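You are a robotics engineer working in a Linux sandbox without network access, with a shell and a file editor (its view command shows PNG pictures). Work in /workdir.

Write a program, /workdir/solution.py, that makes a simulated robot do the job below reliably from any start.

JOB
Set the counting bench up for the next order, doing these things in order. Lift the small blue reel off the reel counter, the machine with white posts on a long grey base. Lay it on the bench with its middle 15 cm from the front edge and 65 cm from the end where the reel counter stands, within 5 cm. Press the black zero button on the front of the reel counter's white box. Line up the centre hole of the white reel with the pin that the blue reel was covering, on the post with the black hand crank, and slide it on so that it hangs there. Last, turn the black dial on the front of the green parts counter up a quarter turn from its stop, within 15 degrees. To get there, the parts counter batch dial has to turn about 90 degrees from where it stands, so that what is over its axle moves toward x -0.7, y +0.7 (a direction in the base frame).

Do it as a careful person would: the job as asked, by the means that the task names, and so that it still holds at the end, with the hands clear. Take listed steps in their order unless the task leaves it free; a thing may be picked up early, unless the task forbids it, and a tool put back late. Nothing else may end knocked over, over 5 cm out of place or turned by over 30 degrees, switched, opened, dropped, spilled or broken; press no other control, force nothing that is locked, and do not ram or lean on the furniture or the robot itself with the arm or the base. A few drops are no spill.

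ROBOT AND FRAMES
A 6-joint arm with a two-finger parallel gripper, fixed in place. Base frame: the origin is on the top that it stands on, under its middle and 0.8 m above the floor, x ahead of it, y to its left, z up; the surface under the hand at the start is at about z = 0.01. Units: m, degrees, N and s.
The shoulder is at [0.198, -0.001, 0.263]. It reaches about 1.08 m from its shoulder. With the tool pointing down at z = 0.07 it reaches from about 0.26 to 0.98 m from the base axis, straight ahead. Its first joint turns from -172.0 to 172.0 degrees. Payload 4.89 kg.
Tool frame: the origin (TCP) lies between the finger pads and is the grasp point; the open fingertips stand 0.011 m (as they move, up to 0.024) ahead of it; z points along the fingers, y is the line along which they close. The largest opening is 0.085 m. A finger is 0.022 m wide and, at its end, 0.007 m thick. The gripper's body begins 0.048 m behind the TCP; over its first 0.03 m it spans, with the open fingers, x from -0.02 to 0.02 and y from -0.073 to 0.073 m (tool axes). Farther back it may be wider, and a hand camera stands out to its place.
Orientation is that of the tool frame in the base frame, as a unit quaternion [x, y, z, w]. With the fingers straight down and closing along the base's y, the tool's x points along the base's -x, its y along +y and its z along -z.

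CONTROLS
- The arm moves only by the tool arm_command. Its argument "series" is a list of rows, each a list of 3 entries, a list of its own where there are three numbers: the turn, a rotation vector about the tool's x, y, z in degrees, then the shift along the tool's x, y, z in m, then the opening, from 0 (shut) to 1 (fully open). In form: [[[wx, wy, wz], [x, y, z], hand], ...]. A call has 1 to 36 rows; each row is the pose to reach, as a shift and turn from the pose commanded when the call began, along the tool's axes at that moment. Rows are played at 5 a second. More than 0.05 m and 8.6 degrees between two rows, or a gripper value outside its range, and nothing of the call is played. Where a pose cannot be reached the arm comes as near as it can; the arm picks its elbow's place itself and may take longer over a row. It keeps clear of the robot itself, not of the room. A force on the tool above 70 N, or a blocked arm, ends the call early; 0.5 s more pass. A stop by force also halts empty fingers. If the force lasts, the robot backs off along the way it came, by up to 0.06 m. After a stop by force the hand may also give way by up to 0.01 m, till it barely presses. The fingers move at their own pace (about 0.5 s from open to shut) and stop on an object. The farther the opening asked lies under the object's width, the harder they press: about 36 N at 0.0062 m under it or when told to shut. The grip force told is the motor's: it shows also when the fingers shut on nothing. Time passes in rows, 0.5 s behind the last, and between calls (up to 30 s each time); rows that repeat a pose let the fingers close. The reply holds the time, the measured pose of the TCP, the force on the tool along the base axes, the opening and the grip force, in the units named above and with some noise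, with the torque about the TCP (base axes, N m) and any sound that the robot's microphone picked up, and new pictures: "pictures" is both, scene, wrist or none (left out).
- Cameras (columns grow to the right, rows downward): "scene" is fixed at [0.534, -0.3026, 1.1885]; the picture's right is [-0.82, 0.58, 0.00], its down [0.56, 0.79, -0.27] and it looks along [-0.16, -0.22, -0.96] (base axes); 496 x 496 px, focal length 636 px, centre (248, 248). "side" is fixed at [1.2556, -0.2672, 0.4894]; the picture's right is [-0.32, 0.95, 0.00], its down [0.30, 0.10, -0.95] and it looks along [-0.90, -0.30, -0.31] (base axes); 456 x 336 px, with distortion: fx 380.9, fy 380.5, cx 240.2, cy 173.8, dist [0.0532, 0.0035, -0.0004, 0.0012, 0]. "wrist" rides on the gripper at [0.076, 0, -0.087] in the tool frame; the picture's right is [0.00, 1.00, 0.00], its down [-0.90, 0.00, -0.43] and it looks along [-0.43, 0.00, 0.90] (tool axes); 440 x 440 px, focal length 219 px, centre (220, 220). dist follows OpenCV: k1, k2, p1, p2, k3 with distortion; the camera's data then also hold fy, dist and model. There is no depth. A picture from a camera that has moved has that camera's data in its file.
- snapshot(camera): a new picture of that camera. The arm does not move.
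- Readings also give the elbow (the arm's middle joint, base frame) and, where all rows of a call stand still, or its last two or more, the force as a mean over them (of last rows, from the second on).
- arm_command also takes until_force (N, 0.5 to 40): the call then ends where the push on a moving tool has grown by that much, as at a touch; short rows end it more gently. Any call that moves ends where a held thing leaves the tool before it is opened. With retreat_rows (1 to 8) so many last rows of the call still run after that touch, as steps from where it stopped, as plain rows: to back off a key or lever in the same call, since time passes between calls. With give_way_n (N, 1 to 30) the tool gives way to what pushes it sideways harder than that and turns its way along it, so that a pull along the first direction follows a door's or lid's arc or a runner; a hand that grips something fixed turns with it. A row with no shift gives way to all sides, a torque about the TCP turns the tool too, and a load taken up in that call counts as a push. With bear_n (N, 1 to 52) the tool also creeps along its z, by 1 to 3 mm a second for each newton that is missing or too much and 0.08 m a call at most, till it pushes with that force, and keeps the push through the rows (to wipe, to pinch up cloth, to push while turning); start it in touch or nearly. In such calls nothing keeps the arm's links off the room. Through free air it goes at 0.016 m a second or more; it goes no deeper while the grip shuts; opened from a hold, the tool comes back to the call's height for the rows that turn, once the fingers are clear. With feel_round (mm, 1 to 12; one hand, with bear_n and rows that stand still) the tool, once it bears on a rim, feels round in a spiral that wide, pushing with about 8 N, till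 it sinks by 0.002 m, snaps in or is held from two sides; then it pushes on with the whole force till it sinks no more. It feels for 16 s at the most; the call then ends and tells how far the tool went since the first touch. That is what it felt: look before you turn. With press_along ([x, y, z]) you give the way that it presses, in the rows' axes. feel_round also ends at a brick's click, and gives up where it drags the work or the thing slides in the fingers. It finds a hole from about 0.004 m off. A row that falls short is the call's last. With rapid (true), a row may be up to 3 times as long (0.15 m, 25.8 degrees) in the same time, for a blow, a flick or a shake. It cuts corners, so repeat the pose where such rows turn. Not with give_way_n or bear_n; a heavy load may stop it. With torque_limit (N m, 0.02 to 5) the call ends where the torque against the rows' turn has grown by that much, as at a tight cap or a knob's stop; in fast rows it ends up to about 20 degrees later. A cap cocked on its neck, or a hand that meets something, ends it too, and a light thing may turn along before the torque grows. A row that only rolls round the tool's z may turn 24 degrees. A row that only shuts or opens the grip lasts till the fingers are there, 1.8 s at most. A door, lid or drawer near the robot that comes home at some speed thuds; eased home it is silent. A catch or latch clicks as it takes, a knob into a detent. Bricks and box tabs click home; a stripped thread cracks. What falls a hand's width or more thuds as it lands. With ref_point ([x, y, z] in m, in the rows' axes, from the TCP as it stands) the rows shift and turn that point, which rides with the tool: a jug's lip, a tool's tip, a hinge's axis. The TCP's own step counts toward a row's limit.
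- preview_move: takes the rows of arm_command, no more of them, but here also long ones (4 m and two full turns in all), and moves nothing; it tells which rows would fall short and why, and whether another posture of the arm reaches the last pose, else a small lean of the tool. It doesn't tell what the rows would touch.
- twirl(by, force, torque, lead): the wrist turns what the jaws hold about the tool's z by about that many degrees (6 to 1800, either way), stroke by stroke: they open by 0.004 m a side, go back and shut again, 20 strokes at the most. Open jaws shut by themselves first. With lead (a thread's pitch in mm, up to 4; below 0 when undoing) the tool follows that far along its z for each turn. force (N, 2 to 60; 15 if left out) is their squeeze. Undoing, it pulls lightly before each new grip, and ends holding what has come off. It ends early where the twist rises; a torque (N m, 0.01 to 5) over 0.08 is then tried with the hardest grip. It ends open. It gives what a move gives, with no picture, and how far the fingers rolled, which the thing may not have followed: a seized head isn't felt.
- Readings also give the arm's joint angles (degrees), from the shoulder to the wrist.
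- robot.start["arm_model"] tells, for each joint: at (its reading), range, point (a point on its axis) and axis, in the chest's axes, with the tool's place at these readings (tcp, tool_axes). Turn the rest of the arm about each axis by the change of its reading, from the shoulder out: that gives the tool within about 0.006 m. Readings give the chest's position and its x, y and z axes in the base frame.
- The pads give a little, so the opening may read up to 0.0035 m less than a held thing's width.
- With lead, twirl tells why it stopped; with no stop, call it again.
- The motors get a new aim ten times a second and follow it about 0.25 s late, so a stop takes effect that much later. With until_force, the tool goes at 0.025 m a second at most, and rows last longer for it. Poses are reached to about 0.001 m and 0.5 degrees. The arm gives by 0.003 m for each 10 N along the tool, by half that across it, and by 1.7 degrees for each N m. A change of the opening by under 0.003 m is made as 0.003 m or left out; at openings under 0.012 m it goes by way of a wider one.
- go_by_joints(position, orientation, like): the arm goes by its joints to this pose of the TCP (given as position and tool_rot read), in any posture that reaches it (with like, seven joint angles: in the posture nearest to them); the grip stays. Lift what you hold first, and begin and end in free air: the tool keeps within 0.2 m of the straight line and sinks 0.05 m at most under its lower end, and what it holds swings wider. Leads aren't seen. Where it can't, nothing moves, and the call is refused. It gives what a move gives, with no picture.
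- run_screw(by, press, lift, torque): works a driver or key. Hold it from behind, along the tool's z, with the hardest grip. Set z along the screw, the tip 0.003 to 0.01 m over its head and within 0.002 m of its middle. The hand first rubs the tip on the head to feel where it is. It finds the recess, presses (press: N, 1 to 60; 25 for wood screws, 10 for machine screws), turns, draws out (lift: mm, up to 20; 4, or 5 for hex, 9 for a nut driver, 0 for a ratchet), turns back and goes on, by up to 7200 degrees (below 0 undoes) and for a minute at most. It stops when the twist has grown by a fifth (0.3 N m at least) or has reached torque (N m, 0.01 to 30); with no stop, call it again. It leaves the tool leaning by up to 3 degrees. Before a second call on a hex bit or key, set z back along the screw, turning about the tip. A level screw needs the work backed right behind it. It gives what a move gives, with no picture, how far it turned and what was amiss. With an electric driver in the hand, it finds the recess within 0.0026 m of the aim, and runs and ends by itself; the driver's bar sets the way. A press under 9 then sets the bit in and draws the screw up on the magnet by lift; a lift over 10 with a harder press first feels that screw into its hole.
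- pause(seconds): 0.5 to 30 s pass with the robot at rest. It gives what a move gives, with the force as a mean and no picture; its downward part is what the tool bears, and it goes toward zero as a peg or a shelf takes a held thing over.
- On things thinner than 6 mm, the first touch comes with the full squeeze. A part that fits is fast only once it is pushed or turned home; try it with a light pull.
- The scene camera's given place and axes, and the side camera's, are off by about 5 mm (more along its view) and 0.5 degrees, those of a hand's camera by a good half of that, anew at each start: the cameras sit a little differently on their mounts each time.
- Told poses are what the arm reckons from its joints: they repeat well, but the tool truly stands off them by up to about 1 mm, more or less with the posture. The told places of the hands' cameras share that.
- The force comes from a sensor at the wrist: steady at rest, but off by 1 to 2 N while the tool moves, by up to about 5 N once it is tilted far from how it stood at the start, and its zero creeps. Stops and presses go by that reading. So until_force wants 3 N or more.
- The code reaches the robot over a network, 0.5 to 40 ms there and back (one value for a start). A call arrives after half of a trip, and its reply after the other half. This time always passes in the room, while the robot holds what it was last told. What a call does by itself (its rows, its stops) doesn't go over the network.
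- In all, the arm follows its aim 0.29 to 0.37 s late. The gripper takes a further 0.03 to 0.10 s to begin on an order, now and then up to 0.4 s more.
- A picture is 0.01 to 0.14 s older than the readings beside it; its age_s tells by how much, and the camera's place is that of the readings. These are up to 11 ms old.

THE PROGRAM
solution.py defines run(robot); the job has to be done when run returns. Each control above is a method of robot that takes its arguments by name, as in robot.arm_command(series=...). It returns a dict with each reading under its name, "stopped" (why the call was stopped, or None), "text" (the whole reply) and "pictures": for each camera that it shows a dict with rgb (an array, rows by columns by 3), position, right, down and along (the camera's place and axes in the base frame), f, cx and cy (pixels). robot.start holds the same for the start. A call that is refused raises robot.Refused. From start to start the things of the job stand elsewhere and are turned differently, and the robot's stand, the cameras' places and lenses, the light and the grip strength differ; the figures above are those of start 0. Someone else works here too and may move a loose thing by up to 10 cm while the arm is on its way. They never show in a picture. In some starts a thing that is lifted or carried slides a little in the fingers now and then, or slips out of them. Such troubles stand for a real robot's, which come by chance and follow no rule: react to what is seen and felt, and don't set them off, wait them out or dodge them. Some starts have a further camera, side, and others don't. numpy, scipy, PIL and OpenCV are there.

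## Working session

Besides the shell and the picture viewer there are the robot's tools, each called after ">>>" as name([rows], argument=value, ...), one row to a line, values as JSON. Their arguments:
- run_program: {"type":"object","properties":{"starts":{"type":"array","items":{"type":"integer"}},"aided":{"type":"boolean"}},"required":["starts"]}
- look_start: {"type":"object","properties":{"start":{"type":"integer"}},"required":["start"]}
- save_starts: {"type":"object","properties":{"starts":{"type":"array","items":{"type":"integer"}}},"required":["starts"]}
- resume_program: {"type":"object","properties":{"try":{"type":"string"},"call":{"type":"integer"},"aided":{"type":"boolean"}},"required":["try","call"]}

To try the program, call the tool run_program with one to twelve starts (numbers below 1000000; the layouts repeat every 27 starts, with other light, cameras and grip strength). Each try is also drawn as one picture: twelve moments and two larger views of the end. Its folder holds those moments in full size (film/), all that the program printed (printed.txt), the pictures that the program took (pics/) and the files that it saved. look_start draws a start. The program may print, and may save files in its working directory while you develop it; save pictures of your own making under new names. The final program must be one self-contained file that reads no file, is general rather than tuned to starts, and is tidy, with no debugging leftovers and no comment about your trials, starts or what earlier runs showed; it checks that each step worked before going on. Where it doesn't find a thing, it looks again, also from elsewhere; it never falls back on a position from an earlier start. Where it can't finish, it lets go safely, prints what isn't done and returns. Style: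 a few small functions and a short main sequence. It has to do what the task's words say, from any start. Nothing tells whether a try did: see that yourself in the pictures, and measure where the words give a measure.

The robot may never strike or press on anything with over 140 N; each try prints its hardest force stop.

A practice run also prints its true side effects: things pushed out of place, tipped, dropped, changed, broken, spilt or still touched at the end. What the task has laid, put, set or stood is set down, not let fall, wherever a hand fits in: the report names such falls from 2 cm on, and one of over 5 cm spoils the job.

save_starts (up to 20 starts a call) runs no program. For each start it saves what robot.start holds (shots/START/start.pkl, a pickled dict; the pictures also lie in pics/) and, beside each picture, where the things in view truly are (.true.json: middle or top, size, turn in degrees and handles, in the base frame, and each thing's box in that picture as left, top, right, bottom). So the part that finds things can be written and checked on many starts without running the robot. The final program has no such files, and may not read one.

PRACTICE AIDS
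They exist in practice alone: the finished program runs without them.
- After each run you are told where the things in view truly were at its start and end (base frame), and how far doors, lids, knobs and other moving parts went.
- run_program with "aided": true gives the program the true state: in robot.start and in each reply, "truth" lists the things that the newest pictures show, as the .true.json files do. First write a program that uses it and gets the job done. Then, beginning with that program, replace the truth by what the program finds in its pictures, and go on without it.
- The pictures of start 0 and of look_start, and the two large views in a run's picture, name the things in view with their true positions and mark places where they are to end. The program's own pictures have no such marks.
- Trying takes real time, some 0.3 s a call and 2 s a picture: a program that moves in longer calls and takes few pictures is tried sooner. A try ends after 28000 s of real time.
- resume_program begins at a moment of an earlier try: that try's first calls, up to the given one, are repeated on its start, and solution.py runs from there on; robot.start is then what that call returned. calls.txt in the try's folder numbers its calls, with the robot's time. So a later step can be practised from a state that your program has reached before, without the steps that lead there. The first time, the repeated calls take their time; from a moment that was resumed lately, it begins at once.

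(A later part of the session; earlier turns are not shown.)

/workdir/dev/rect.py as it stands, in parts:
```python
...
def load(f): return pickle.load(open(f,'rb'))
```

```bash
cd /workdir && ls && cat dev/lib.py && cat dev/e9.py
```

```text
dev
pics
runs
shots
solution.py
start0
import numpy as np, cv2, pickle, builtins
LOG=open('log.txt','w')
def print(*a): builtins.print(*a,file=LOG,flush=True)
from scipy.spatial.transform import Rotation as Rot
np.set_printoptions(precision=4,suppress=True,linewidth=160)
def unit(v):
    v=np.array(v,float); return v/np.linalg.norm(v)
def aim(z,x):
    z=unit(z); x=np.array(x,float); x=unit(x-z*(x@z)); return np.c_[x,np.cross(z,x),z]
CAM=np.array([.076,0,-.087]); CAMR=np.c_[[0,1,0],[-.9024,0,-.431],[-.431,0,.9024]]
class Arm:
    def __init__(s,robot):
        s.r=robot; s.last=robot.start; s.hand=1.0 if robot.start['opening']>.08 else 0.0; s.o=np.zeros(3); s.B=np.eye(3); s.n=0
    def set_truth(s):
        b=[t for t in s.truth() if t['name']=='counting bench'][0]
        s.o=np.array(b['top']); s.B=Rot.from_euler('z',b['yaw'],degrees=True).as_matrix()
    def truth(s):
        t=s.last['truth']; return t['things'] if isinstance(t,dict) else t
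    def loc(s,p): return s.B.T@(np.array(p)-s.o)
    @property
    def p(s): return s.loc(s.last['position'])
    @property
    def R(s): return s.B.T@Rot.from_quat(s.last['tool_rot']).as_matrix()
    def rows(s,p,R,hand,step,ang):
        d=s.R.T@(np.array(p)-s.p); w=Rot.from_matrix(s.R.T@R).as_rotvec(degrees=True)
        n=int(max(1,np.ceil(np.linalg.norm(d)/step),np.ceil(np.linalg.norm(w)/ang)))
        return [[(w*k/n).tolist(),(d*k/n).tolist(),hand] for k in range(1,n+1)]
    def move(s,p=None,R=None,hand=None,step=.04,ang=7.5,**kw):
        p=s.p if p is None else p; R=s.R if R is None else R
        if hand is not None: s.hand=hand
        while True:
            rows=s.rows(p,R,s.hand,step,ang)
            if not kw: rows+=rows[-1:]
            s.last=s.r.arm_command(series=rows[:36],**kw)
            if len(rows)<=36 or s.last['stopped']: break
        print('move',s.p,'err %.4f %.1f'%(np.linalg.norm(s.p-p),np.degrees(Rot.from_matrix(s.R.T@R).magnitude())),'F',(s.B.T@np.array(s.last['contact_force'])).round(1),'open',s.last['opening'],s.last['finger_force'],'q',' '.join('%.0f'%q for q in s.last['joint angles']),(s.last['stopped'] or '')[:30])
        if not kw and (s.last['stopped'] or np.linalg.norm(s.p-p)>.006): raise RuntimeError(s.last['text'])
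        return s.last
    def snap(s,cam='wrist',name=None):
        r=s.r.snapshot(camera=cam); pic=r['pictures'][cam]
        if 'truth' in r: s.last['truth']=r['truth']
        s.n+=1
        pickle.dump(dict(pic=pic,o=s.o,B=s.B,p=s.p,R=s.R,truth=r.get('truth'),opening=r.get('opening',s.last['opening'])),open('%s.pkl'%(name or 'v%02d'%s.n),'wb'))
        return pic
    def view(s,target,direction,dist,up,name=None):
        a=unit(direction); d=-np.array(up,float); d=unit(d-a*(d@a)); C=np.c_[np.cross(d,a),d,a]
        R=C@Rot.from_matrix(CAMR).as_matrix().T; p=np.array(target)-a*dist-R@CAM
        s.move(p,R); return s.snap(name=name)
def hd(phi,el):
    p,e=np.radians([phi,el]); return np.array([-np.sin(p)*np.cos(e),np.cos(p)*np.cos(e),-np.sin(e)])
UP=np.array([0,0,1.])
def joints(a,p,R,like):
    a.last=a.r.go_by_joints(position=(a.o+a.B@np.array(p)).tolist(),orientation=Rot.from_matrix(a.B@R).as_quat().tolist(),like=like)
    print('joints',a.p,a.last['joint angles'],a.last['time_s'])
def reels(a):
    L=[(a.loc(t['centre']),t['tilt']) for t in a.truth() if t['name']=='small reel']; print('reels',L); return [l[0] for l in L]
HOLD=np.array([-.052,0,.048])
def dpose(ang,tilt=35,depth=.043):
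    d=np.array([np.sin(np.radians(ang)),0,np.cos(np.radians(ang))]); z=np.array([0,1,0])*np.cos(np.radians(tilt))-d*np.sin(np.radians(tilt))
    return np.array([-.045,depth,.065])-z*.016,aim(z,d)
def white(a): return min(reels(a),key=lambda c:c[0])
def held(a):
    c=min(reels(a),key=lambda c:np.linalg.norm(c-a.p)); h=a.R.T@(c-a.p); print('HELD',h,a.last['opening']); 
    if a.last['opening']<.01: raise RuntimeError('slipped')
    return h
def drag(a,get,to,name):
    R=aim(hd(75,45),UP); tip=R@[-.011,0,.024]
    for k in range(3):
        c=get()
        a.move(np.array([c[0]+.03,c[1],.09])-tip,R,hand=1); a.snap(name=name+'_pre%d'%k)
        if np.linalg.norm(get()-c)<.005: break
        print('MOVED')
    a.move(np.array([c[0],c[1],.03])-tip,hand=.3)
    a.move(np.array([c[0],c[1],.012])-tip,until_force=4)
    a.move(a.p+np.r_[np.array(to)-c[:2],0],step=.012,bear_n=10,press_along=(a.R.T@-UP).tolist())
    a.move(a.p+[0,0,.02],until_force=30)
    a.move(np.array([to[0]+.03,to[1],.09])-tip,hand=1); a.snap(name=name+'_post'); reels(a)
def job(robot):
    a=Arm(robot); a.set_truth()
    joints(a,[-.3,-.15,.4],aim(hd(90,45),UP),[-50,15,0,90,-30,-80,0])
    a.move([-.33,-.13,.30],aim(hd(90,40),UP),hand=1); a.snap(name='over')
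    a.move([-.27,-.16,.12],aim(hd(90,45),UP)); a.snap(name='near')
    a.move([-.27,-.1,.37]); a.move([-.33,.07,.37]); a.snap(name='blue1')
    a.move([-.31,-.01,.29],aim(hd(45,20),UP)); a.snap(name='blue2')
    t=np.radians(19); n=np.array([0,-np.sin(t),np.cos(t)]); c=max(reels(a),key=lambda c:c[2])
    z=hd(66,0); z=unit(z-n*(z@n)); R=aim(z,np.cross(n,z)); g=c-R@HOLD
    a.move(g-z*.08+n*.06,R,hand=.45)
    a.move(g-z*.07); a.snap(name='blue3')
    a.move(g,step=.02)
    a.move(hand=0); held(a)
    a.move(a.p+n*.025,step=.01); held(a)
    a.move(a.p+[0,-.19,0],step=.025); held(a)
    z=hd(66,0); R=aim(z,np.cross(UP,z)); g=np.array([-.35,-.262,.0085])-R@HOLD
    a.move(g+[0,0.08,.1],R,step=.025); a.snap(name='blue_held'); held(a)
    a.move(g+[0,0,.085],R,step=.025); held(a)
    a.move(g+[0,0,.015],step=.02); held(a)
    a.move(g+[0,0,-.005],until_force=3); held(a)
    a.move(hand=.45)
    a.move(a.p-z*.065,step=.02)
    a.move(a.p+[0,0,.1])
    drag(a,lambda:max(reels(a),key=lambda c:c[0]),[-.35,-.15],'bdrag')
    R2=aim(hd(35,25),UP); tip=R2@[0,.007,.024]; b=np.array([-.62,.088,.07])
    a.move([-.37,-.02,.26],R2,hand=1); a.snap(name='hub1')
    a.move([-.36,.08,.28],aim(hd(80,40),UP)); a.snap(name='hub2')
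    a.move([-.4,-.1,.26],R2,hand=0)
    a.move(b-tip+[0.05,-.13,.05],R2,hand=0); a.snap(name='btn1')
    a.move(b-tip+[0,-.05,0]); a.snap(name='btn2')
    a.move(b-tip+[0,-.015,0])
    a.move(b-tip+[0,.012,0],until_force=15); print([l for l in a.last['text'].split('\n') if 'heard' in l],a.last.get('heard'))
    a.move(b-tip+[0,-.03,0],until_force=30)
    a.move(b-tip+[0.05,-.15,.1])
    drag(a,lambda:white(a),[-.56,-.262],'wdrag')
    c=white(a); c[2]=.0085; g=c-R@HOLD
    a.move(g-z*.065+[0,0,.1],R,hand=.45)
    a.move(g-z*.065); a.snap(name='white_pre'); reels(a)
    a.move(g,step=.01,until_force=6)
    a.move(hand=0); held(a)
    a.move(a.p+[0,0,.085],step=.02); held(a)
    a.move(a.p+[0,.14,.02],step=.025); held(a)
    R=aim(hd(90,43),UP)
    a.move(np.array([-.45,-.1,.2])-R@HOLD,R,step=.02); a.snap(name='white_held1'); h=held(a)
    a.move(np.array([-.4,.0,.22])-R@h,step=.02); a.snap(name='white_held2'); h=held(a)
    a.move(np.array([-.4,.06,.22])-R@h,step=.02); held(a)
    a.move(a.p+[0,.1,0],step=.01,until_force=8,give_way_n=3); held(a)
    a.move(a.p+[0,-.004,0],until_force=30)
    a.move(hand=.35)
    a.move(a.p+[0,0,.07],step=.02); a.move(a.p+[0.03,-.2,0],aim(hd(45,25),UP),hand=1); a.snap(name='hung'); reels(a)
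    p,R=dpose(-20,40)
    a.move(p-R[:,2]*.12+[-.08,-.03,.1],R,hand=.5)
    a.move(p-R[:,2]*.10+[0,0,.01],R,hand=.5); a.snap(name='dial1')
    p,R=dpose(-40)
    a.move(p-R[:,2]*.05+[0,-.02,-.01],R); a.snap(name='dial2')
    a.move(p-R[:,2]*.03)
    a.move(p,step=.01,until_force=5)
    a.move(hand=0)
    p0,R0=a.p,a.R
    rows=[[Rot.from_matrix(R0.T@R).as_rotvec(degrees=True).tolist(),(R0.T@(p-p0)).tolist(),0] for p,R in map(dpose,range(-35,21,5))]
    a.last=robot.arm_command(series=rows); print(a.last['text'])
    a.move(hand=.5); a.move(a.p+[0,-.008,.008])
    p,R=dpose(-10); a.move(p-R[:,2]*.03,R); a.move(p-R[:,2]*.07+[0,-.01,-.01]); a.snap(name='dial3')
    print('DIAL',[t['now'] for t in a.truth() if 'batch dial' in t['name']])
def run(robot):
    try: job(robot)
    except RuntimeError as e: print(e); builtins.print(str(e)[-300:])
```

```bash
cd /workdir && cat dev/rect.py dev/grid.py && ls runs && ls runs/013_start1 && cat runs/013_start1/log.txt | head -120
```

```text
import pickle,numpy as np,cv2
def project(pic,P):
    d=P-pic['position']; z=d@pic['along']
    x=d@pic['right']/z; y=d@pic['down']/z
    if 'dist' in pic:
        k1,k2,p1,p2,k3=pic['dist']; r2=x*x+y*y; s=1+k1*r2+k2*r2*r2
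        x,y=x*s+2*p1*x*y+p2*(r2+2*x*x),y*s+p1*(r2+2*y*y)+2*p2*x*y
    return np.stack([pic['cx']+pic['f']*x,pic['cy']+pic.get('fy',pic['f'])*y],-1)
def rect(D,c,ex,ey,half,n=660,grid=0.01):
    g=(np.arange(n)+.5)/n*2*half-half
    P=np.array(c)+g[None,:,None]*np.array(ex)-g[:,None,None]*np.array(ey)
    uv=(project(D['pic'],P@D['B'].T+D['o'])-.5).astype(np.float32)
    im=cv2.remap(D['pic']['rgb'],uv[...,0],uv[...,1],cv2.INTER_CUBIC)[:,:,::-1].copy()
    for k in np.arange(-int(half/grid),int(half/grid)+1):
        for j in np.arange(-int(half/grid),int(half/grid)+1):
            cv2.circle(im,(int((k*grid+half)/2/half*n),int((j*grid+half)/2/half*n)),3 if k==0 and j==0 else 1,(0,0,255),-1)
    return im
def load(f): return pickle.load(open(f,'rb'))
import sys,cv2,numpy as np,pickle
out=sys.argv[1]; cols=int(sys.argv[2]); sz=int(sys.argv[3]); ims=[]
for f in sys.argv[4:]:
    im=pickle.load(open(f,'rb'))['pic']['rgb'][:,:,::-1] if f.endswith('pkl') else cv2.imread(f)
    k=sz/max(im.shape[:2]); im=cv2.resize(im,None,fx=k,fy=k,interpolation=cv2.INTER_CUBIC if k>1 else cv2.INTER_AREA)
    c=np.zeros((sz,sz,3),np.uint8); c[:im.shape[0],:im.shape[1]]=im[:sz,:sz]
    cv2.putText(c,f[-34:],(4,14),0,0.45,(0,0,255),1); ims.append(c)
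while len(ims)%cols: ims.append(np.zeros_like(ims[0]))
cv2.imwrite(out,np.vstack([np.hstack(ims[i:i+cols]) for i in range(0,len(ims),cols)]))
002_start1
004_start0
005_start0
006_start0
007_start0
008_start0
009_start0
010_start0
011_start0
012_start0
012_start1
012_start3
012_start8
013_start1
013_start12
013_start17
013_start24
013_start3
013_start8
bdrag_post.pkl
bdrag_pre0.pkl
blue1.pkl
blue2.pkl
blue3.pkl
blue_held.pkl
btn1.pkl
btn2.pkl
calls.txt
dial1.pkl
dial2.pkl
dial3.pkl
film
film.png
hub1.pkl
hub2.pkl
hung.pkl
log.txt
near.pkl
over.pkl
pics
printed.txt
solution.py
wdrag_post.pkl
wdrag_pre0.pkl
white_held1.pkl
white_held2.pkl
white_pre.pkl
joints [-0.3003 -0.1501  0.3995] [-75.5, -0.2, 0.0, 97.9, -41.3, -68.8, -22.7] 3.9
move [-0.3289 -0.1298  0.3003] err 0.0011 0.4 F [-0.9  2.1  3.1] open 0.0851 0.1 q -77 6 0 108 -21 -66 -22 
move [-0.2699 -0.16    0.1206] err 0.0006 0.4 F [-0.8  2.   2.6] open 0.0851 0.1 q -77 16 0 127 4 -68 -24 
move [-0.2702 -0.101   0.37  ] err 0.0011 0.1 F [-0.9  1.6  2. ] open 0.0851 0.1 q -86 -1 0 104 -41 -62 -32 
move [-0.3299  0.0698  0.3706] err 0.0006 0.1 F [-0.   1.4  2. ] open 0.0851 0.0 q -98 18 0 83 -48 -55 -43 
move [-0.3097 -0.0102  0.2895] err 0.0006 0.4 F [-0.8  3.2  1.7] open 0.0851 0.1 q -70 6 0 118 14 -108 7 
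reels [(array([-0.3995,  0.1195,  0.244 ]), 19), (array([-0.5657, -0.1287,  0.009 ]), 0)]
move [-0.3021  0.0083  0.2691] err 0.0007 0.2 F [-1.   3.8  3.8] open 0.0384 0.0 q -92 10 0 141 69 -65 -104 
move [-0.3099  0.0312  0.2135] err 0.0010 0.0 F [-1.3  4.7  3.2] open 0.0384 0.0 q -94 22 0 140 80 -63 -104 
move [-0.376   0.0566  0.222 ] err 0.0006 0.3 F [-0.6  3.7  3.5] open 0.0384 0.0 q -89 26 0 128 72 -68 -105 
move [-0.376   0.0566  0.222 ] err 0.0000 0.0 F [-0.3  4.   3.2] open 0.0173 40.0 q -89 26 0 128 72 -68 -105 
reels [(array([-0.3995,  0.1195,  0.244 ]), 19), (array([-0.5657, -0.1287,  0.009 ]), 0)]
HELD [-0.0523  0.0008  0.0474] 0.0173
move [-0.376   0.0479  0.2451] err 0.0008 0.2 F [-0.9  4.3  2.4] open 0.0173 39.7 q -88 22 0 128 68 -69 -105 
reels [(array([-0.4002,  0.1103,  0.267 ]), 19), (array([-0.5657, -0.1287,  0.009 ]), 0)]
HELD [-0.0517  0.001   0.0479] 0.0173
move [-0.3757 -0.1425  0.2443] err 0.0009 0.1 F [-0.8  4.3  2.5] open 0.0173 40.1 q -60 20 0 133 69 -96 -108 
reels [(array([-0.4002, -0.0792,  0.266 ]), 19), (array([-0.5657, -0.1287,  0.009 ]), 0)]
HELD [-0.0522  0.0005  0.0485] 0.0173
move [-0.3275 -0.2478  0.1084] err 0.0012 0.4 F [-1.2  3.7  2. ] open 0.0173 39.4 q -41 38 0 133 81 -118 -90 
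reels [(array([-0.35  , -0.1803,  0.11  ]), 1), (array([-0.5657, -0.1287,  0.009 ]), 0)]
HELD [-0.0525  0.0012  0.048 ] 0.0173
move [-0.3272 -0.3293  0.0932] err 0.0004 0.1 F [-1.   4.2  2.4] open 0.0173 39.7 q -28 42 0 126 78 -131 -90 
reels [(array([-0.35  , -0.2623,  0.094 ]), 0), (array([-0.5657, -0.1287,  0.009 ]), 0)]
HELD [-0.0518  0.0009  0.0481] 0.0173
move [-0.3278 -0.3289  0.0234] err 0.0005 0.0 F [-1.4  4.   2.7] open 0.0173 39.9 q -28 54 0 122 86 -131 -90 
reels [(array([-0.3507, -0.2616,  0.024 ]), 0), (array([-0.5657, -0.1287,  0.009 ]), 0)]
HELD [-0.0521  0.0007  0.0484] 0.0173
move [-0.3282 -0.3289  0.0082] err 0.0048 0.1 F [-0.6  4.2  5.7] open 0.0173 39.5 q -28 56 0 121 88 -131 -90 stopped in row 1: the force on
reels [(array([-0.3507, -0.2616,  0.009 ]), 0), (array([-0.5657, -0.1287,  0.009 ]), 0)]
HELD [-0.0521  0.0008  0.0481] 0.0173
move [-0.3282 -0.3289  0.0081] err 0.0001 0.0 F [-1.2  3.7  3.2] open 0.0384 0.1 q -28 56 0 121 88 -131 -90 
move [-0.2684 -0.3551  0.008 ] err 0.0004 0.1 F [-1.5  4.   3.1] open 0.0384 0.0 q -21 56 0 126 92 -138 -90 
move [-0.2674 -0.3544  0.1083] err 0.0013 0.0 F [-0.7  4.   3.3] open 0.0384 0.0 q -21 39 0 131 80 -138 -90 
reels [(array([-0.3507, -0.2616,  0.009 ]), 0), (array([-0.5657, -0.1287,  0.009 ]), 0)]
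move [-0.3126 -0.2648  0.1143] err 0.0012 0.2 F [-1.2  1.6  2.3] open 0.0851 0.0 q -48 23 0 116 4 -99 9 
reels [(array([-0.3507, -0.2616,  0.009 ]), 0), (array([-0.5657, -0.1287,  0.009 ]), 0)]
move [-0.3416 -0.2641  0.0545] err 0.0004 0.0 F [-0.4  1.8  2.3] open 0.0253 0.0 q -48 33 0 113 10 -99 9 
move [-0.3412 -0.264   0.0416] err 0.0049 0.1 F [-0.6  1.6  3.6] open 0.0253 0.0 q -48 34 0 113 12 -99 9 stopped in row 1: the force on
move [-0.3414 -0.1532  0.0413] err 0.0012 0.2 F [-0.6 -1.8 10.9] open 0.0256 0.7 q -65 33 0 117 14 -86 -3 
move [-0.3412 -0.152   0.0584] err 0.0031 0.3 F [-1.2  1.3  2. ] open 0.0253 0.1 q -65 31 0 116 12 -87 -3 
move [-0.3113 -0.1524  0.1151] err 0.0004 0.0 F [-0.4  1.8  1.9] open 0.0848 0.0 q -67 21 0 120 6 -85 -4 
reels [(array([-0.35 , -0.152,  0.009]), 0), (array([-0.5657, -0.1287,  0.009 ]), 0)]
move [-0.3698 -0.0206  0.2603] err 0.0007 0.3 F [-1.1  2.3  1.3] open 0.0848 0.1 q -61 21 0 102 2 -125 18 
move [-0.3601  0.08    0.28  ] err 0.0001 0.2 F [-0.8  1.8  2.2] open 0.0848 0.1 q -94 20 0 93 -24 -61 -27 
move [-0.3996 -0.1006  0.2601] err 0.0008 0.3 F [-1.1  2.8  1.1] open 0.0 32.5 q -51 27 0 94 -5 -133 26 
move [-0.5631 -0.063   0.1292] err 0.0013 0.2 F [-1.4  2.4  1.4] open 0.0 32.8 q -52 55 0 64 -5 -132 25 
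move [-0.6128  0.0168  0.0798] err 0.0008 0.4 F [-1.1  2.8  1.5] open 0.0 32.3 q -58 65 0 52 -5 -127 20 
move [-0.6133  0.0507  0.0807] err 0.0007 0.0 F [-1.5  2.6  1.1] open 0.0 32.3 q -61 65 0 51 -4 -125 18 
move [-0.6137  0.0694  0.0807] err 0.0088 0.2 F [-1.2 -0.5  2.2] open 0.0 32.8 q -63 65 0 51 -4 -123 17 stopped in row 1: the force on
['heard: click'] click
move [-0.6126  0.0374  0.0797] err 0.0015 0.2 F [-1.3  3.   1.4] open 0.0 32.3 q -60 65 0 52 -4 -126 19 
move [-0.564  -0.0833  0.1808] err 0.0011 0.2 F [-1.1  2.8  1.1] open 0.0 31.9 q -51 52 0 62 -12 -134 26 
reels [(array([-0.35 , -0.152,  0.009]), 0), (array([-0.5657, -0.1287,  0.009 ]), 0)]
move [-0.5267 -0.1315  0.1149] err 0.0005 0.3 F [-1.3  1.8  2.1] open 0.0851 0.0 q -60 44 0 79 -12 -90 0 
reels [(array([-0.35 , -0.152,  0.009]), 0), (array([-0.5657, -0.1287,  0.009 ]), 0)]
move [-0.5571 -0.131   0.0542] err 0.0006 0.1 F [-1.3  1.6  2.3] open 0.0256 0.1 q -60 52 0 73 -10 -91 0 
move [-0.5573 -0.1307  0.0416] err 0.0049 0.0 F [-1.3  1.7  2.7] open 0.0256 0.1 q -60 53 0 73 -8 -91 0 stopped in row 1: the force on
move [-0.5518 -0.2641  0.0414] err 0.0003 0.5 F [-2.1  4.7  9.8] open 0.0256 0.5 q -47 54 0 72 -9 -100 10 
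move [-0.5513 -0.2647  0.0578] err 0.0037 0.5 F [-0.7  2.   1.7] open 0.0256 0.0 q -47 53 0 72 -11 -100 10 
move [-0.5207 -0.264   0.114 ] err 0.0009 0.0 F [-1.1  1.8  1.7] open 0.0851 0.0 q -47 45 0 77 -14 -100 10 
reels [(array([-0.35 , -0.152,  0.009]), 0), (array([-0.56  , -0.2588,  0.009 ]), 0)]
reels [(array([-0.35 , -0.152,  0.009]), 0), (array([-0.56  , -0.2588,  0.009 ]), 0)]
move [-0.4775 -0.3519  0.1095] err 0.0011 0.1 F [-0.9  4.   3.2] open 0.0384 0.1 q -31 48 0 102 60 -128 -90 
move [-0.4789 -0.3528  0.0085] err 0.0011 0.1 F [-1.1  4.2  3.5] open 0.0384 0.0 q -30 60 0 98 68 -128 -90 
reels [(array([-0.35 , -0.152,  0.009]), 0), (array([-0.56  , -0.2588,  0.009 ]), 0)]
move [-0.5369 -0.3252  0.0078] err 0.0010 0.1 F [-0.6  4.   3.5] open 0.0384 0.0 q -35 63 0 90 63 -124 -90 
move [-0.537  -0.3254  0.0087] err 0.0009 0.1 F [-1.4  3.5  3.5] open 0.0168 39.5 q -35 63 0 90 63 -124 -90 
reels [(array([-0.35 , -0.152,  0.009]), 0), (array([-0.56  , -0.2588,  0.009 ]), 0)]
HELD [-0.0514  0.0002  0.0482] 0.0168
move [-0.5367 -0.3257  0.0937] err 0.0004 0.1 F [-1.   3.5  2.4] open 0.0168 40.0 q -35 53 0 93 56 -124 -90 
reels [(array([-0.35 , -0.152,  0.009]), 0), (array([-0.5593, -0.2595,  0.093 ]), 0)]
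HELD [-0.0513 -0.0006  0.0476] 0.0168
move [-0.5366 -0.1854  0.1131] err 0.0007 0.0 F [-1.3  3.7  2.5] open 0.0168 39.7 q -50 48 0 102 59 -109 -90 
reels [(array([-0.35 , -0.152,  0.009]), 0), (array([-0.5593, -0.1195,  0.113 ]), 0)]
HELD [-0.051  -0.      0.0476] 0.0168
move [-0.4505 -0.0999  0.2704] err 0.0004 0.2 F [-0.9  1.3  1.5] open 0.0168 39.7 q -72 25 0 87 -25 -70 -19 
reels [(array([-0.35 , -0.152,  0.009]), 0), (array([-0.4511, -0.1004,  0.2   ]), 90)]
HELD [-0.0512 -0.0004  0.0483] 0.0168
move [-0.3994  0.0006  0.2906] err 0.0003 0.2 F [-1.3  1.8  1.9] open 0.0168 39.9 q -86 22 0 88 -30 -61 -30 
reels [(array([-0.35 , -0.152,  0.009]), 0), (array([-0.3988, -0.    ,  0.221 ]), 90)]
HELD [-0.0514 -0.0004  0.047 ] 0.0168
move [-0.4004  0.061   0.2891] err 0.0008 0.2 F [-1.1  1.5  1.6] open 0.0168 40.1 q -91 27 0 82 -34 -58 -35 
reels [(array([-0.35 , -0.152,  0.009]), 0), (array([-0.4002,  0.0608,  0.219 ]), 90)]
HELD [-0.0515  0.0001  0.0476] 0.0168
move [-0.4005  0.154   0.2895] err 0.0070 0.5 F [-0.8 -0.9  2.3] open 0.0168 39.8 q -98 35 0 70 -42 -54 -42 stopped in row 11: the force o
reels [(array([-0.35 , -0.152,  0.009]), 0), (array([-0.3988,  0.1527,  0.218 ]), 91)]
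HELD [-0.0537 -0.0005  0.0472] 0.0168
move [-0.4006  0.1503  0.2893] err 0.0003 0.3 F [-0.6  1.8  2.4] open 0.0168 40.0 q -98 35 0 71 -42 -54 -42 
move [-0.4006  0.1501  0.2893] err 0.0001 0.0 F [-0.9  1.8  2.4] open 0.0301 0.1 q -98 35 0 71 -42 -54 -42 
move [-0.4003  0.1503  0.3594] err 0.0003 0.0 F [-1.1  1.6  2.3] open 0.0301 0.0 q -98 33 0 64 -51 -54 -42 
move [-0.3698 -0.0498  0.3607] err 0.0014 0.4 F [-1.5  2.8  2. ] open 0.0851 0.0 q -62 11 0 99 -9 -115 13 
reels [(array([-0.35 , -0.152,  0.009]), 0), (array([-0.3988,  0.1499,  0.218 ]), 90)]
move [-0.1556 -0.0902  0.2473] err 0.0013 0.3 F [-0.6  1.6 -0.6] open 0.0424 0.1 q -52 29 0 102 -60 -142 79 
move [-0.0701 -0.0467  0.1451] err 0.0009 0.3 F [-0.5  1.6 -0.6] open 0.0424 0.0 q -62 30 0 120 -29 -143 64 
move [-0.0689 -0.0308  0.083 ] err 0.0011 0.2 F [-0.4  1.6 -0.5] open 0.0424 0.0 q -61 50 0 113 -34 -153 63 
move [-0.0614  0.0054  0.086 ] err 0.0009 0.0 F [-0.2  1.2 -0.6] open 0.0424 0.0 q -67 46 0 115 -23 -154 49 
move [-0.0517  0.0301  0.072 ] err 0.0008 0.0 F [-0.5  1.5 -0.2] open 0.0424 0.1 q -71 46 0 117 -13 -154 39 
move [-0.0513  0.0293  0.0726] err 0.0010 0.2 F [ 1.2 -2.1  1.4] open 0.0091 39.9 q -71 46 0 117 -13 -154 40 
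time_s: 119.2
position: [0.0793, -0.3331, 0.0746]
tool_rot: [-0.262, 0.836, -0.316, -0.365]
contact_force: [-1.7, 1.1, 1.4]
wrist_torque: [0.11, 0.08, -0.17]
opening: 0.0091
finger_force: 40.1
joint angles: [-92.6, 17.6, 0.0, 150.2, 41.9, -114.2, 40.0]
elbow: [0.0608, -0.129, 0.6679]
joints allow a turn about the tool's z of: [70.0, -10.0]
chest position: [-0.0, 0.0001, 0.2632]
chest axes: [[1.0, 0.0, 0.0], [0.0, 1.0, 0.0], [0.0, 0.0, 1.0]]
heard: click
move [-0.0422  0.0296  0.0737] err 0.0013 0.5 F [-1.2  2.2  0.7] open 0.0432 0.1 q -93 18 0 150 41 -114 40 
move [-0.0416  0.0226  0.081 ] err 0.0014 0.0 F [-1.1  2.1  0.6] open 0.0432 0.1 q -91 16 0 150 39 -115 41 
move [-0.0498  0.0051  0.0914] err 0.0005 0.2 F [-0.6  1.8 -1. ] open 0.0432 0.0 q -73 27 0 132 7 -140 43 
move [-0.0537 -0.0375  0.1035] err 0.0002 0.1 F [-0.6  1.9 -0.1] open 0.0432 0.1 q -64 29 0 129 -5 -144 57 
DIAL [89.5]
```

```bash
cd /workdir && grep -h -c MOVED runs/013*/log.txt; for s in 12 3 24 17; do echo $s; grep HELD runs/013_start$s/log.txt | tr '\n' ' '; echo; done; R=runs/013_start1; python3 dev/grid.py /tmp/g.png 4 400 $R/{over,near,blue1,blue2,blue3,blue_held,bdrag_pre0,bdrag_post,hub1,hub2,btn1,btn2}.pkl; python3 dev/grid.py /tmp/h.png 4 400 $R/{wdrag_pre0,wdrag_post,white_pre,white_held1,white_held2,hung,dial1,dial2,dial3}.pkl shots/0/pics/*scene.png shots/8/pics/*scene.png shots/1/pics/*scene.png
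```

```text
0
0
0
0
0
0
12
HELD [-0.0523 -0.0001  0.048 ] 0.0172 HELD [-0.0522  0.0007  0.0478] 0.0172 HELD [-0.0516  0.0004  0.0487] 0.0172 HELD [-0.0518 -0.      0.0489] 0.0168 HELD [-0.0514  0.0007  0.0487] 0.0168 HELD [-0.0523  0.0006  0.049 ] 0.0168 HELD [-0.0522  0.0006  0.0484] 0.0172 HELD [-0.052  -0.      0.0478] 0.0172 HELD [-0.0527 -0.0001  0.048 ] 0.0172 HELD [-0.0524  0.0001  0.0474] 0.0172 HELD [-0.0517 -0.      0.048 ] 0.0172 HELD [-0.0518 -0.0004  0.0482] 0.0172 HELD [-0.0525 -0.0001  0.0476] 0.0172 HELD [-0.0515 -0.0007  0.0477] 0.0172 
3
HELD [-0.0526  0.0001  0.0492] 0.0173 HELD [-0.0531  0.0005  0.0493] 0.0173 HELD [-0.053  -0.0004  0.0487] 0.0173 HELD [-0.0527  0.0006  0.0484] 0.0173 HELD [-0.0532  0.0005  0.0484] 0.0173 HELD [-0.0523  0.0006  0.0484] 0.0173 HELD [-0.0529  0.0008  0.0489] 0.0173 HELD [-0.0516  0.0004  0.0479] 0.0173 HELD [-0.0515  0.0003  0.0485] 0.0166 HELD [-0.0519  0.0002  0.0477] 0.0166 HELD [-0.0518  0.0003  0.0484] 0.0166 HELD [-0.0514 -0.      0.0481] 0.0166 HELD [-0.0517  0.0003  0.048 ] 0.0166 HELD [-0.0518 -0.0002  0.0484] 0.0173 
24
HELD [-0.052  -0.0005  0.0486] 0.0167 HELD [-0.0525  0.0001  0.0481] 0.0167 HELD [-0.0522 -0.0001  0.0481] 0.0167 HELD [-0.0528  0.0002  0.048 ] 0.0167 HELD [-0.0532 -0.0006  0.0479] 0.0167 HELD [-0.053  -0.0001  0.0478] 0.0167 HELD [-0.0532  0.0004  0.0486] 0.0173 HELD [-0.0522  0.0003  0.0482] 0.0173 HELD [-0.0515 -0.0004  0.0478] 0.0173 HELD [-0.0519  0.      0.0479] 0.0173 HELD [-0.0522 -0.0001  0.0484] 0.0173 HELD [-0.0519 -0.0002  0.0486] 0.0173 HELD [-0.0516 -0.0004  0.0483] 0.0173 HELD [-0.052  -0.0008  0.0478] 0.0167 
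17
HELD [-0.0522 -0.0002  0.0471] 0.0167 HELD [-0.0521  0.0005  0.0472] 0.0167 HELD [-0.0519 -0.0002  0.0476] 0.0167 HELD [-0.0522 -0.0003  0.0475] 0.0167 HELD [-0.0522 -0.      0.048 ] 0.0167 HELD [-0.0519 -0.0003  0.0478] 0.0167 HELD [-0.0526  0.0001  0.0473] 0.0173 HELD [-0.0522  0.0003  0.0469] 0.0167 HELD [-0.0525 -0.0004  0.0464] 0.0167 HELD [-0.0525  0.0004  0.0464] 0.0167 HELD [-0.0523 -0.0001  0.0467] 0.0167 HELD [-0.0522  0.0003  0.0472] 0.0167 HELD [-0.0517  0.0003  0.0466] 0.0167 HELD [-0.0526  0.0002  0.0471] 0.0173 
```

View /tmp/g.png

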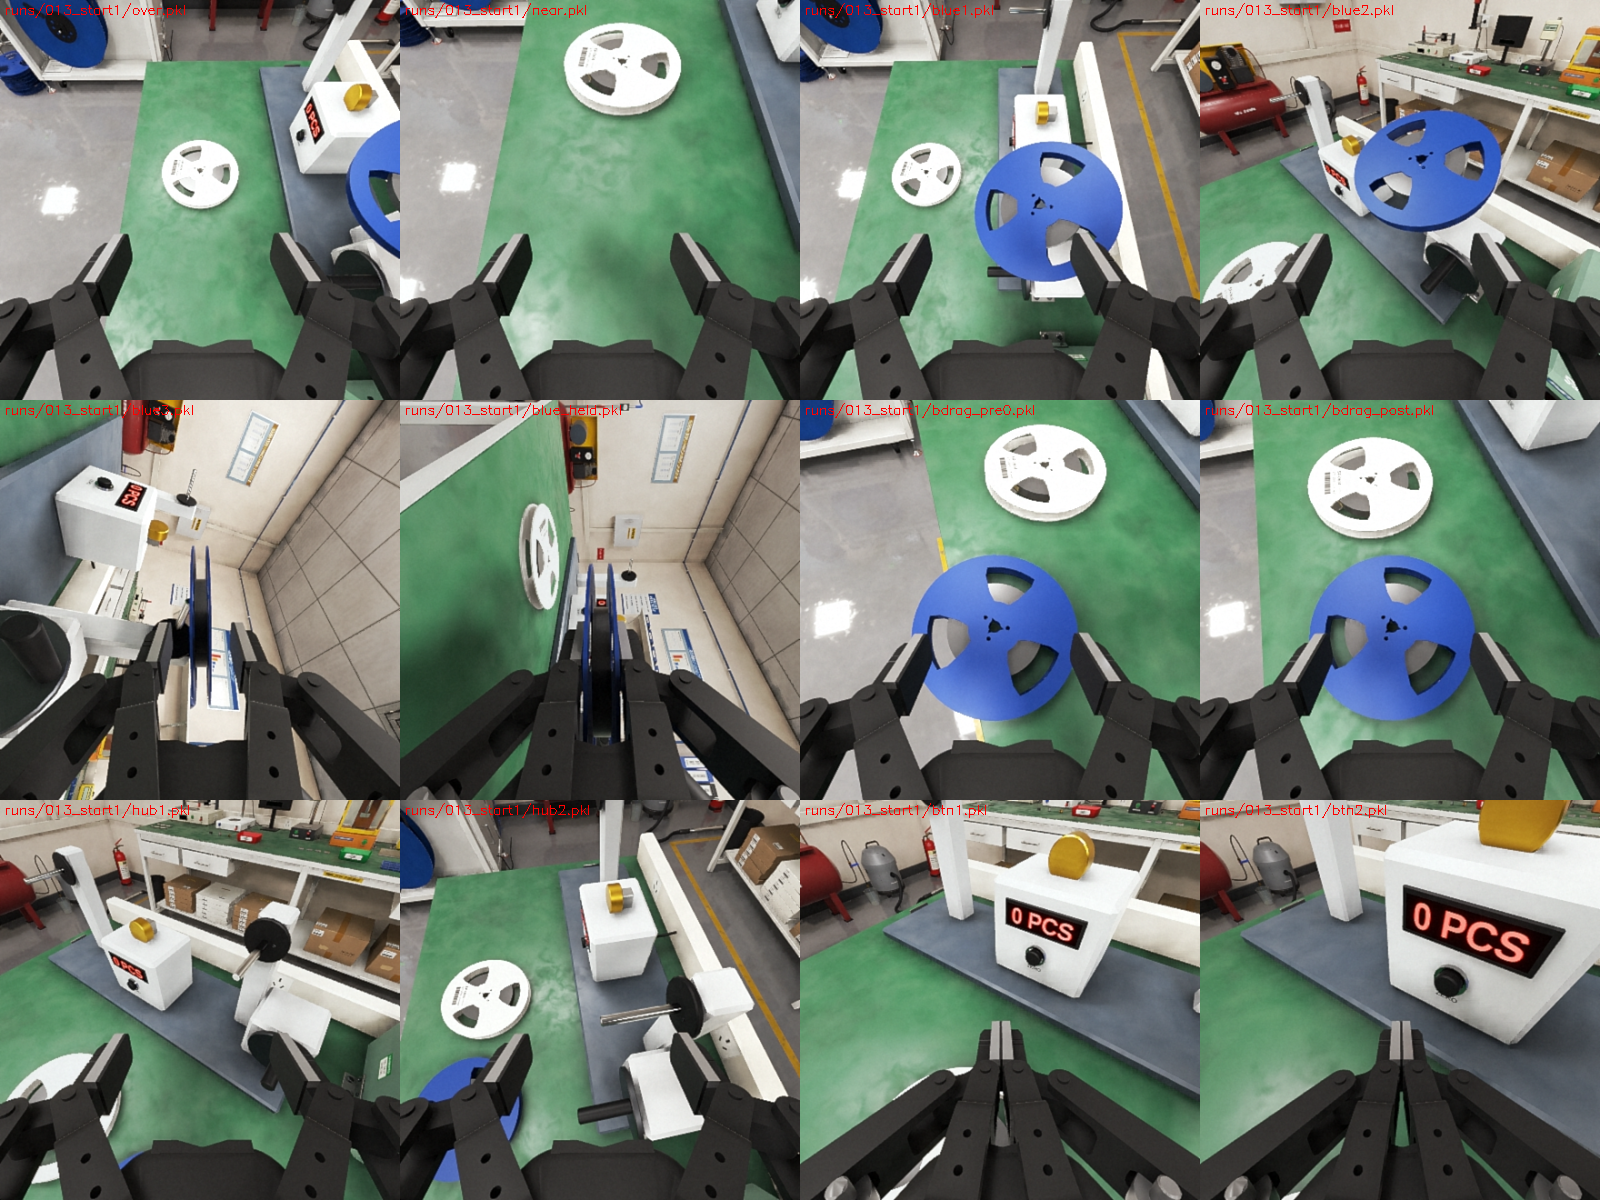

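View /tmp/h.png

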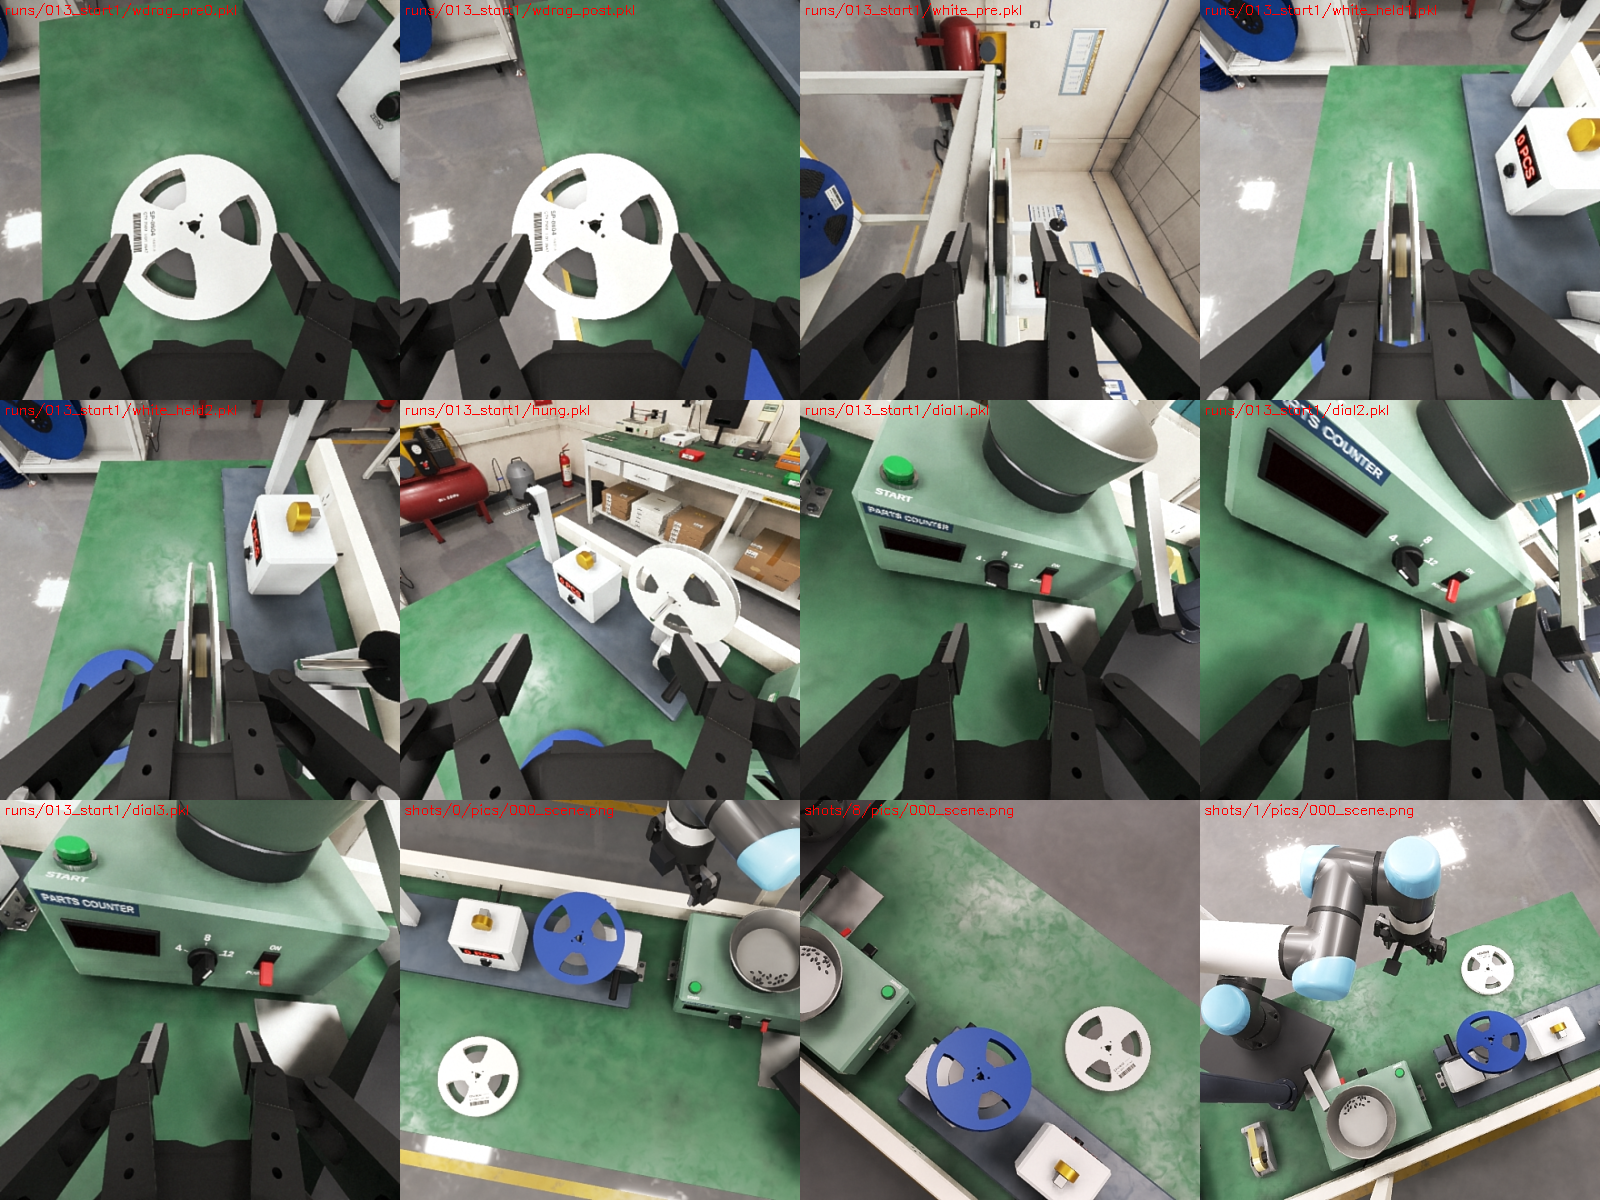

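```bash
cd /workdir && cat > dev/crop.py <<'E'
import sys,cv2,numpy as np,pickle
out=sys.argv[1]; cols=int(sys.argv[2]); sz=int(sys.argv[3]); ims=[]
for a in sys.argv[4:]:
    f,x,y,h=a.split(':'); x,y,h=int(x),int(y),int(h)
    im=pickle.load(open(f,'rb'))['pic']['rgb'][:,:,::-1] if f.endswith('pkl') else cv2.imread(f)
    im=cv2.copyMakeBorder(im,h,h,h,h,0)[y:y+2*h,x:x+2*h]
    im=(255*(im/255.)**.75).astype(np.uint8)
    c=cv2.resize(im,(sz,sz),interpolation=cv2.INTER_CUBIC); cv2.putText(c,a[-34:],(4,14),0,0.45,(0,0,255),1); ims.append(c)
while len(ims)%cols: ims.append(np.zeros_like(ims[0]))
cv2.imwrite(out,np.vstack([np.hstack(ims[i:i+cols]) for i in range(0,len(ims),cols)]))
E
R=runs/013_start1; python3 dev/crop.py /tmp/g.png 4 380 $R/near.pkl:125:290:45 $R/near.pkl:315:290:45 runs/013_start12/near.pkl:125:290:45 runs/013_start3/near.pkl:315:290:45 $R/dial1.pkl:216:190:30 $R/dial2.pkl:228:182:35 $R/dial3.pkl:222:182:35 $R/btn2.pkl:274:200:35 $R/hub1.pkl:290:160:50 $R/hub2.pkl:285:230:70 $R/white_held1.pkl:220:280:110 runs/013_start12/white_held1.pkl:220:280:110
```

```text
(no output)
```

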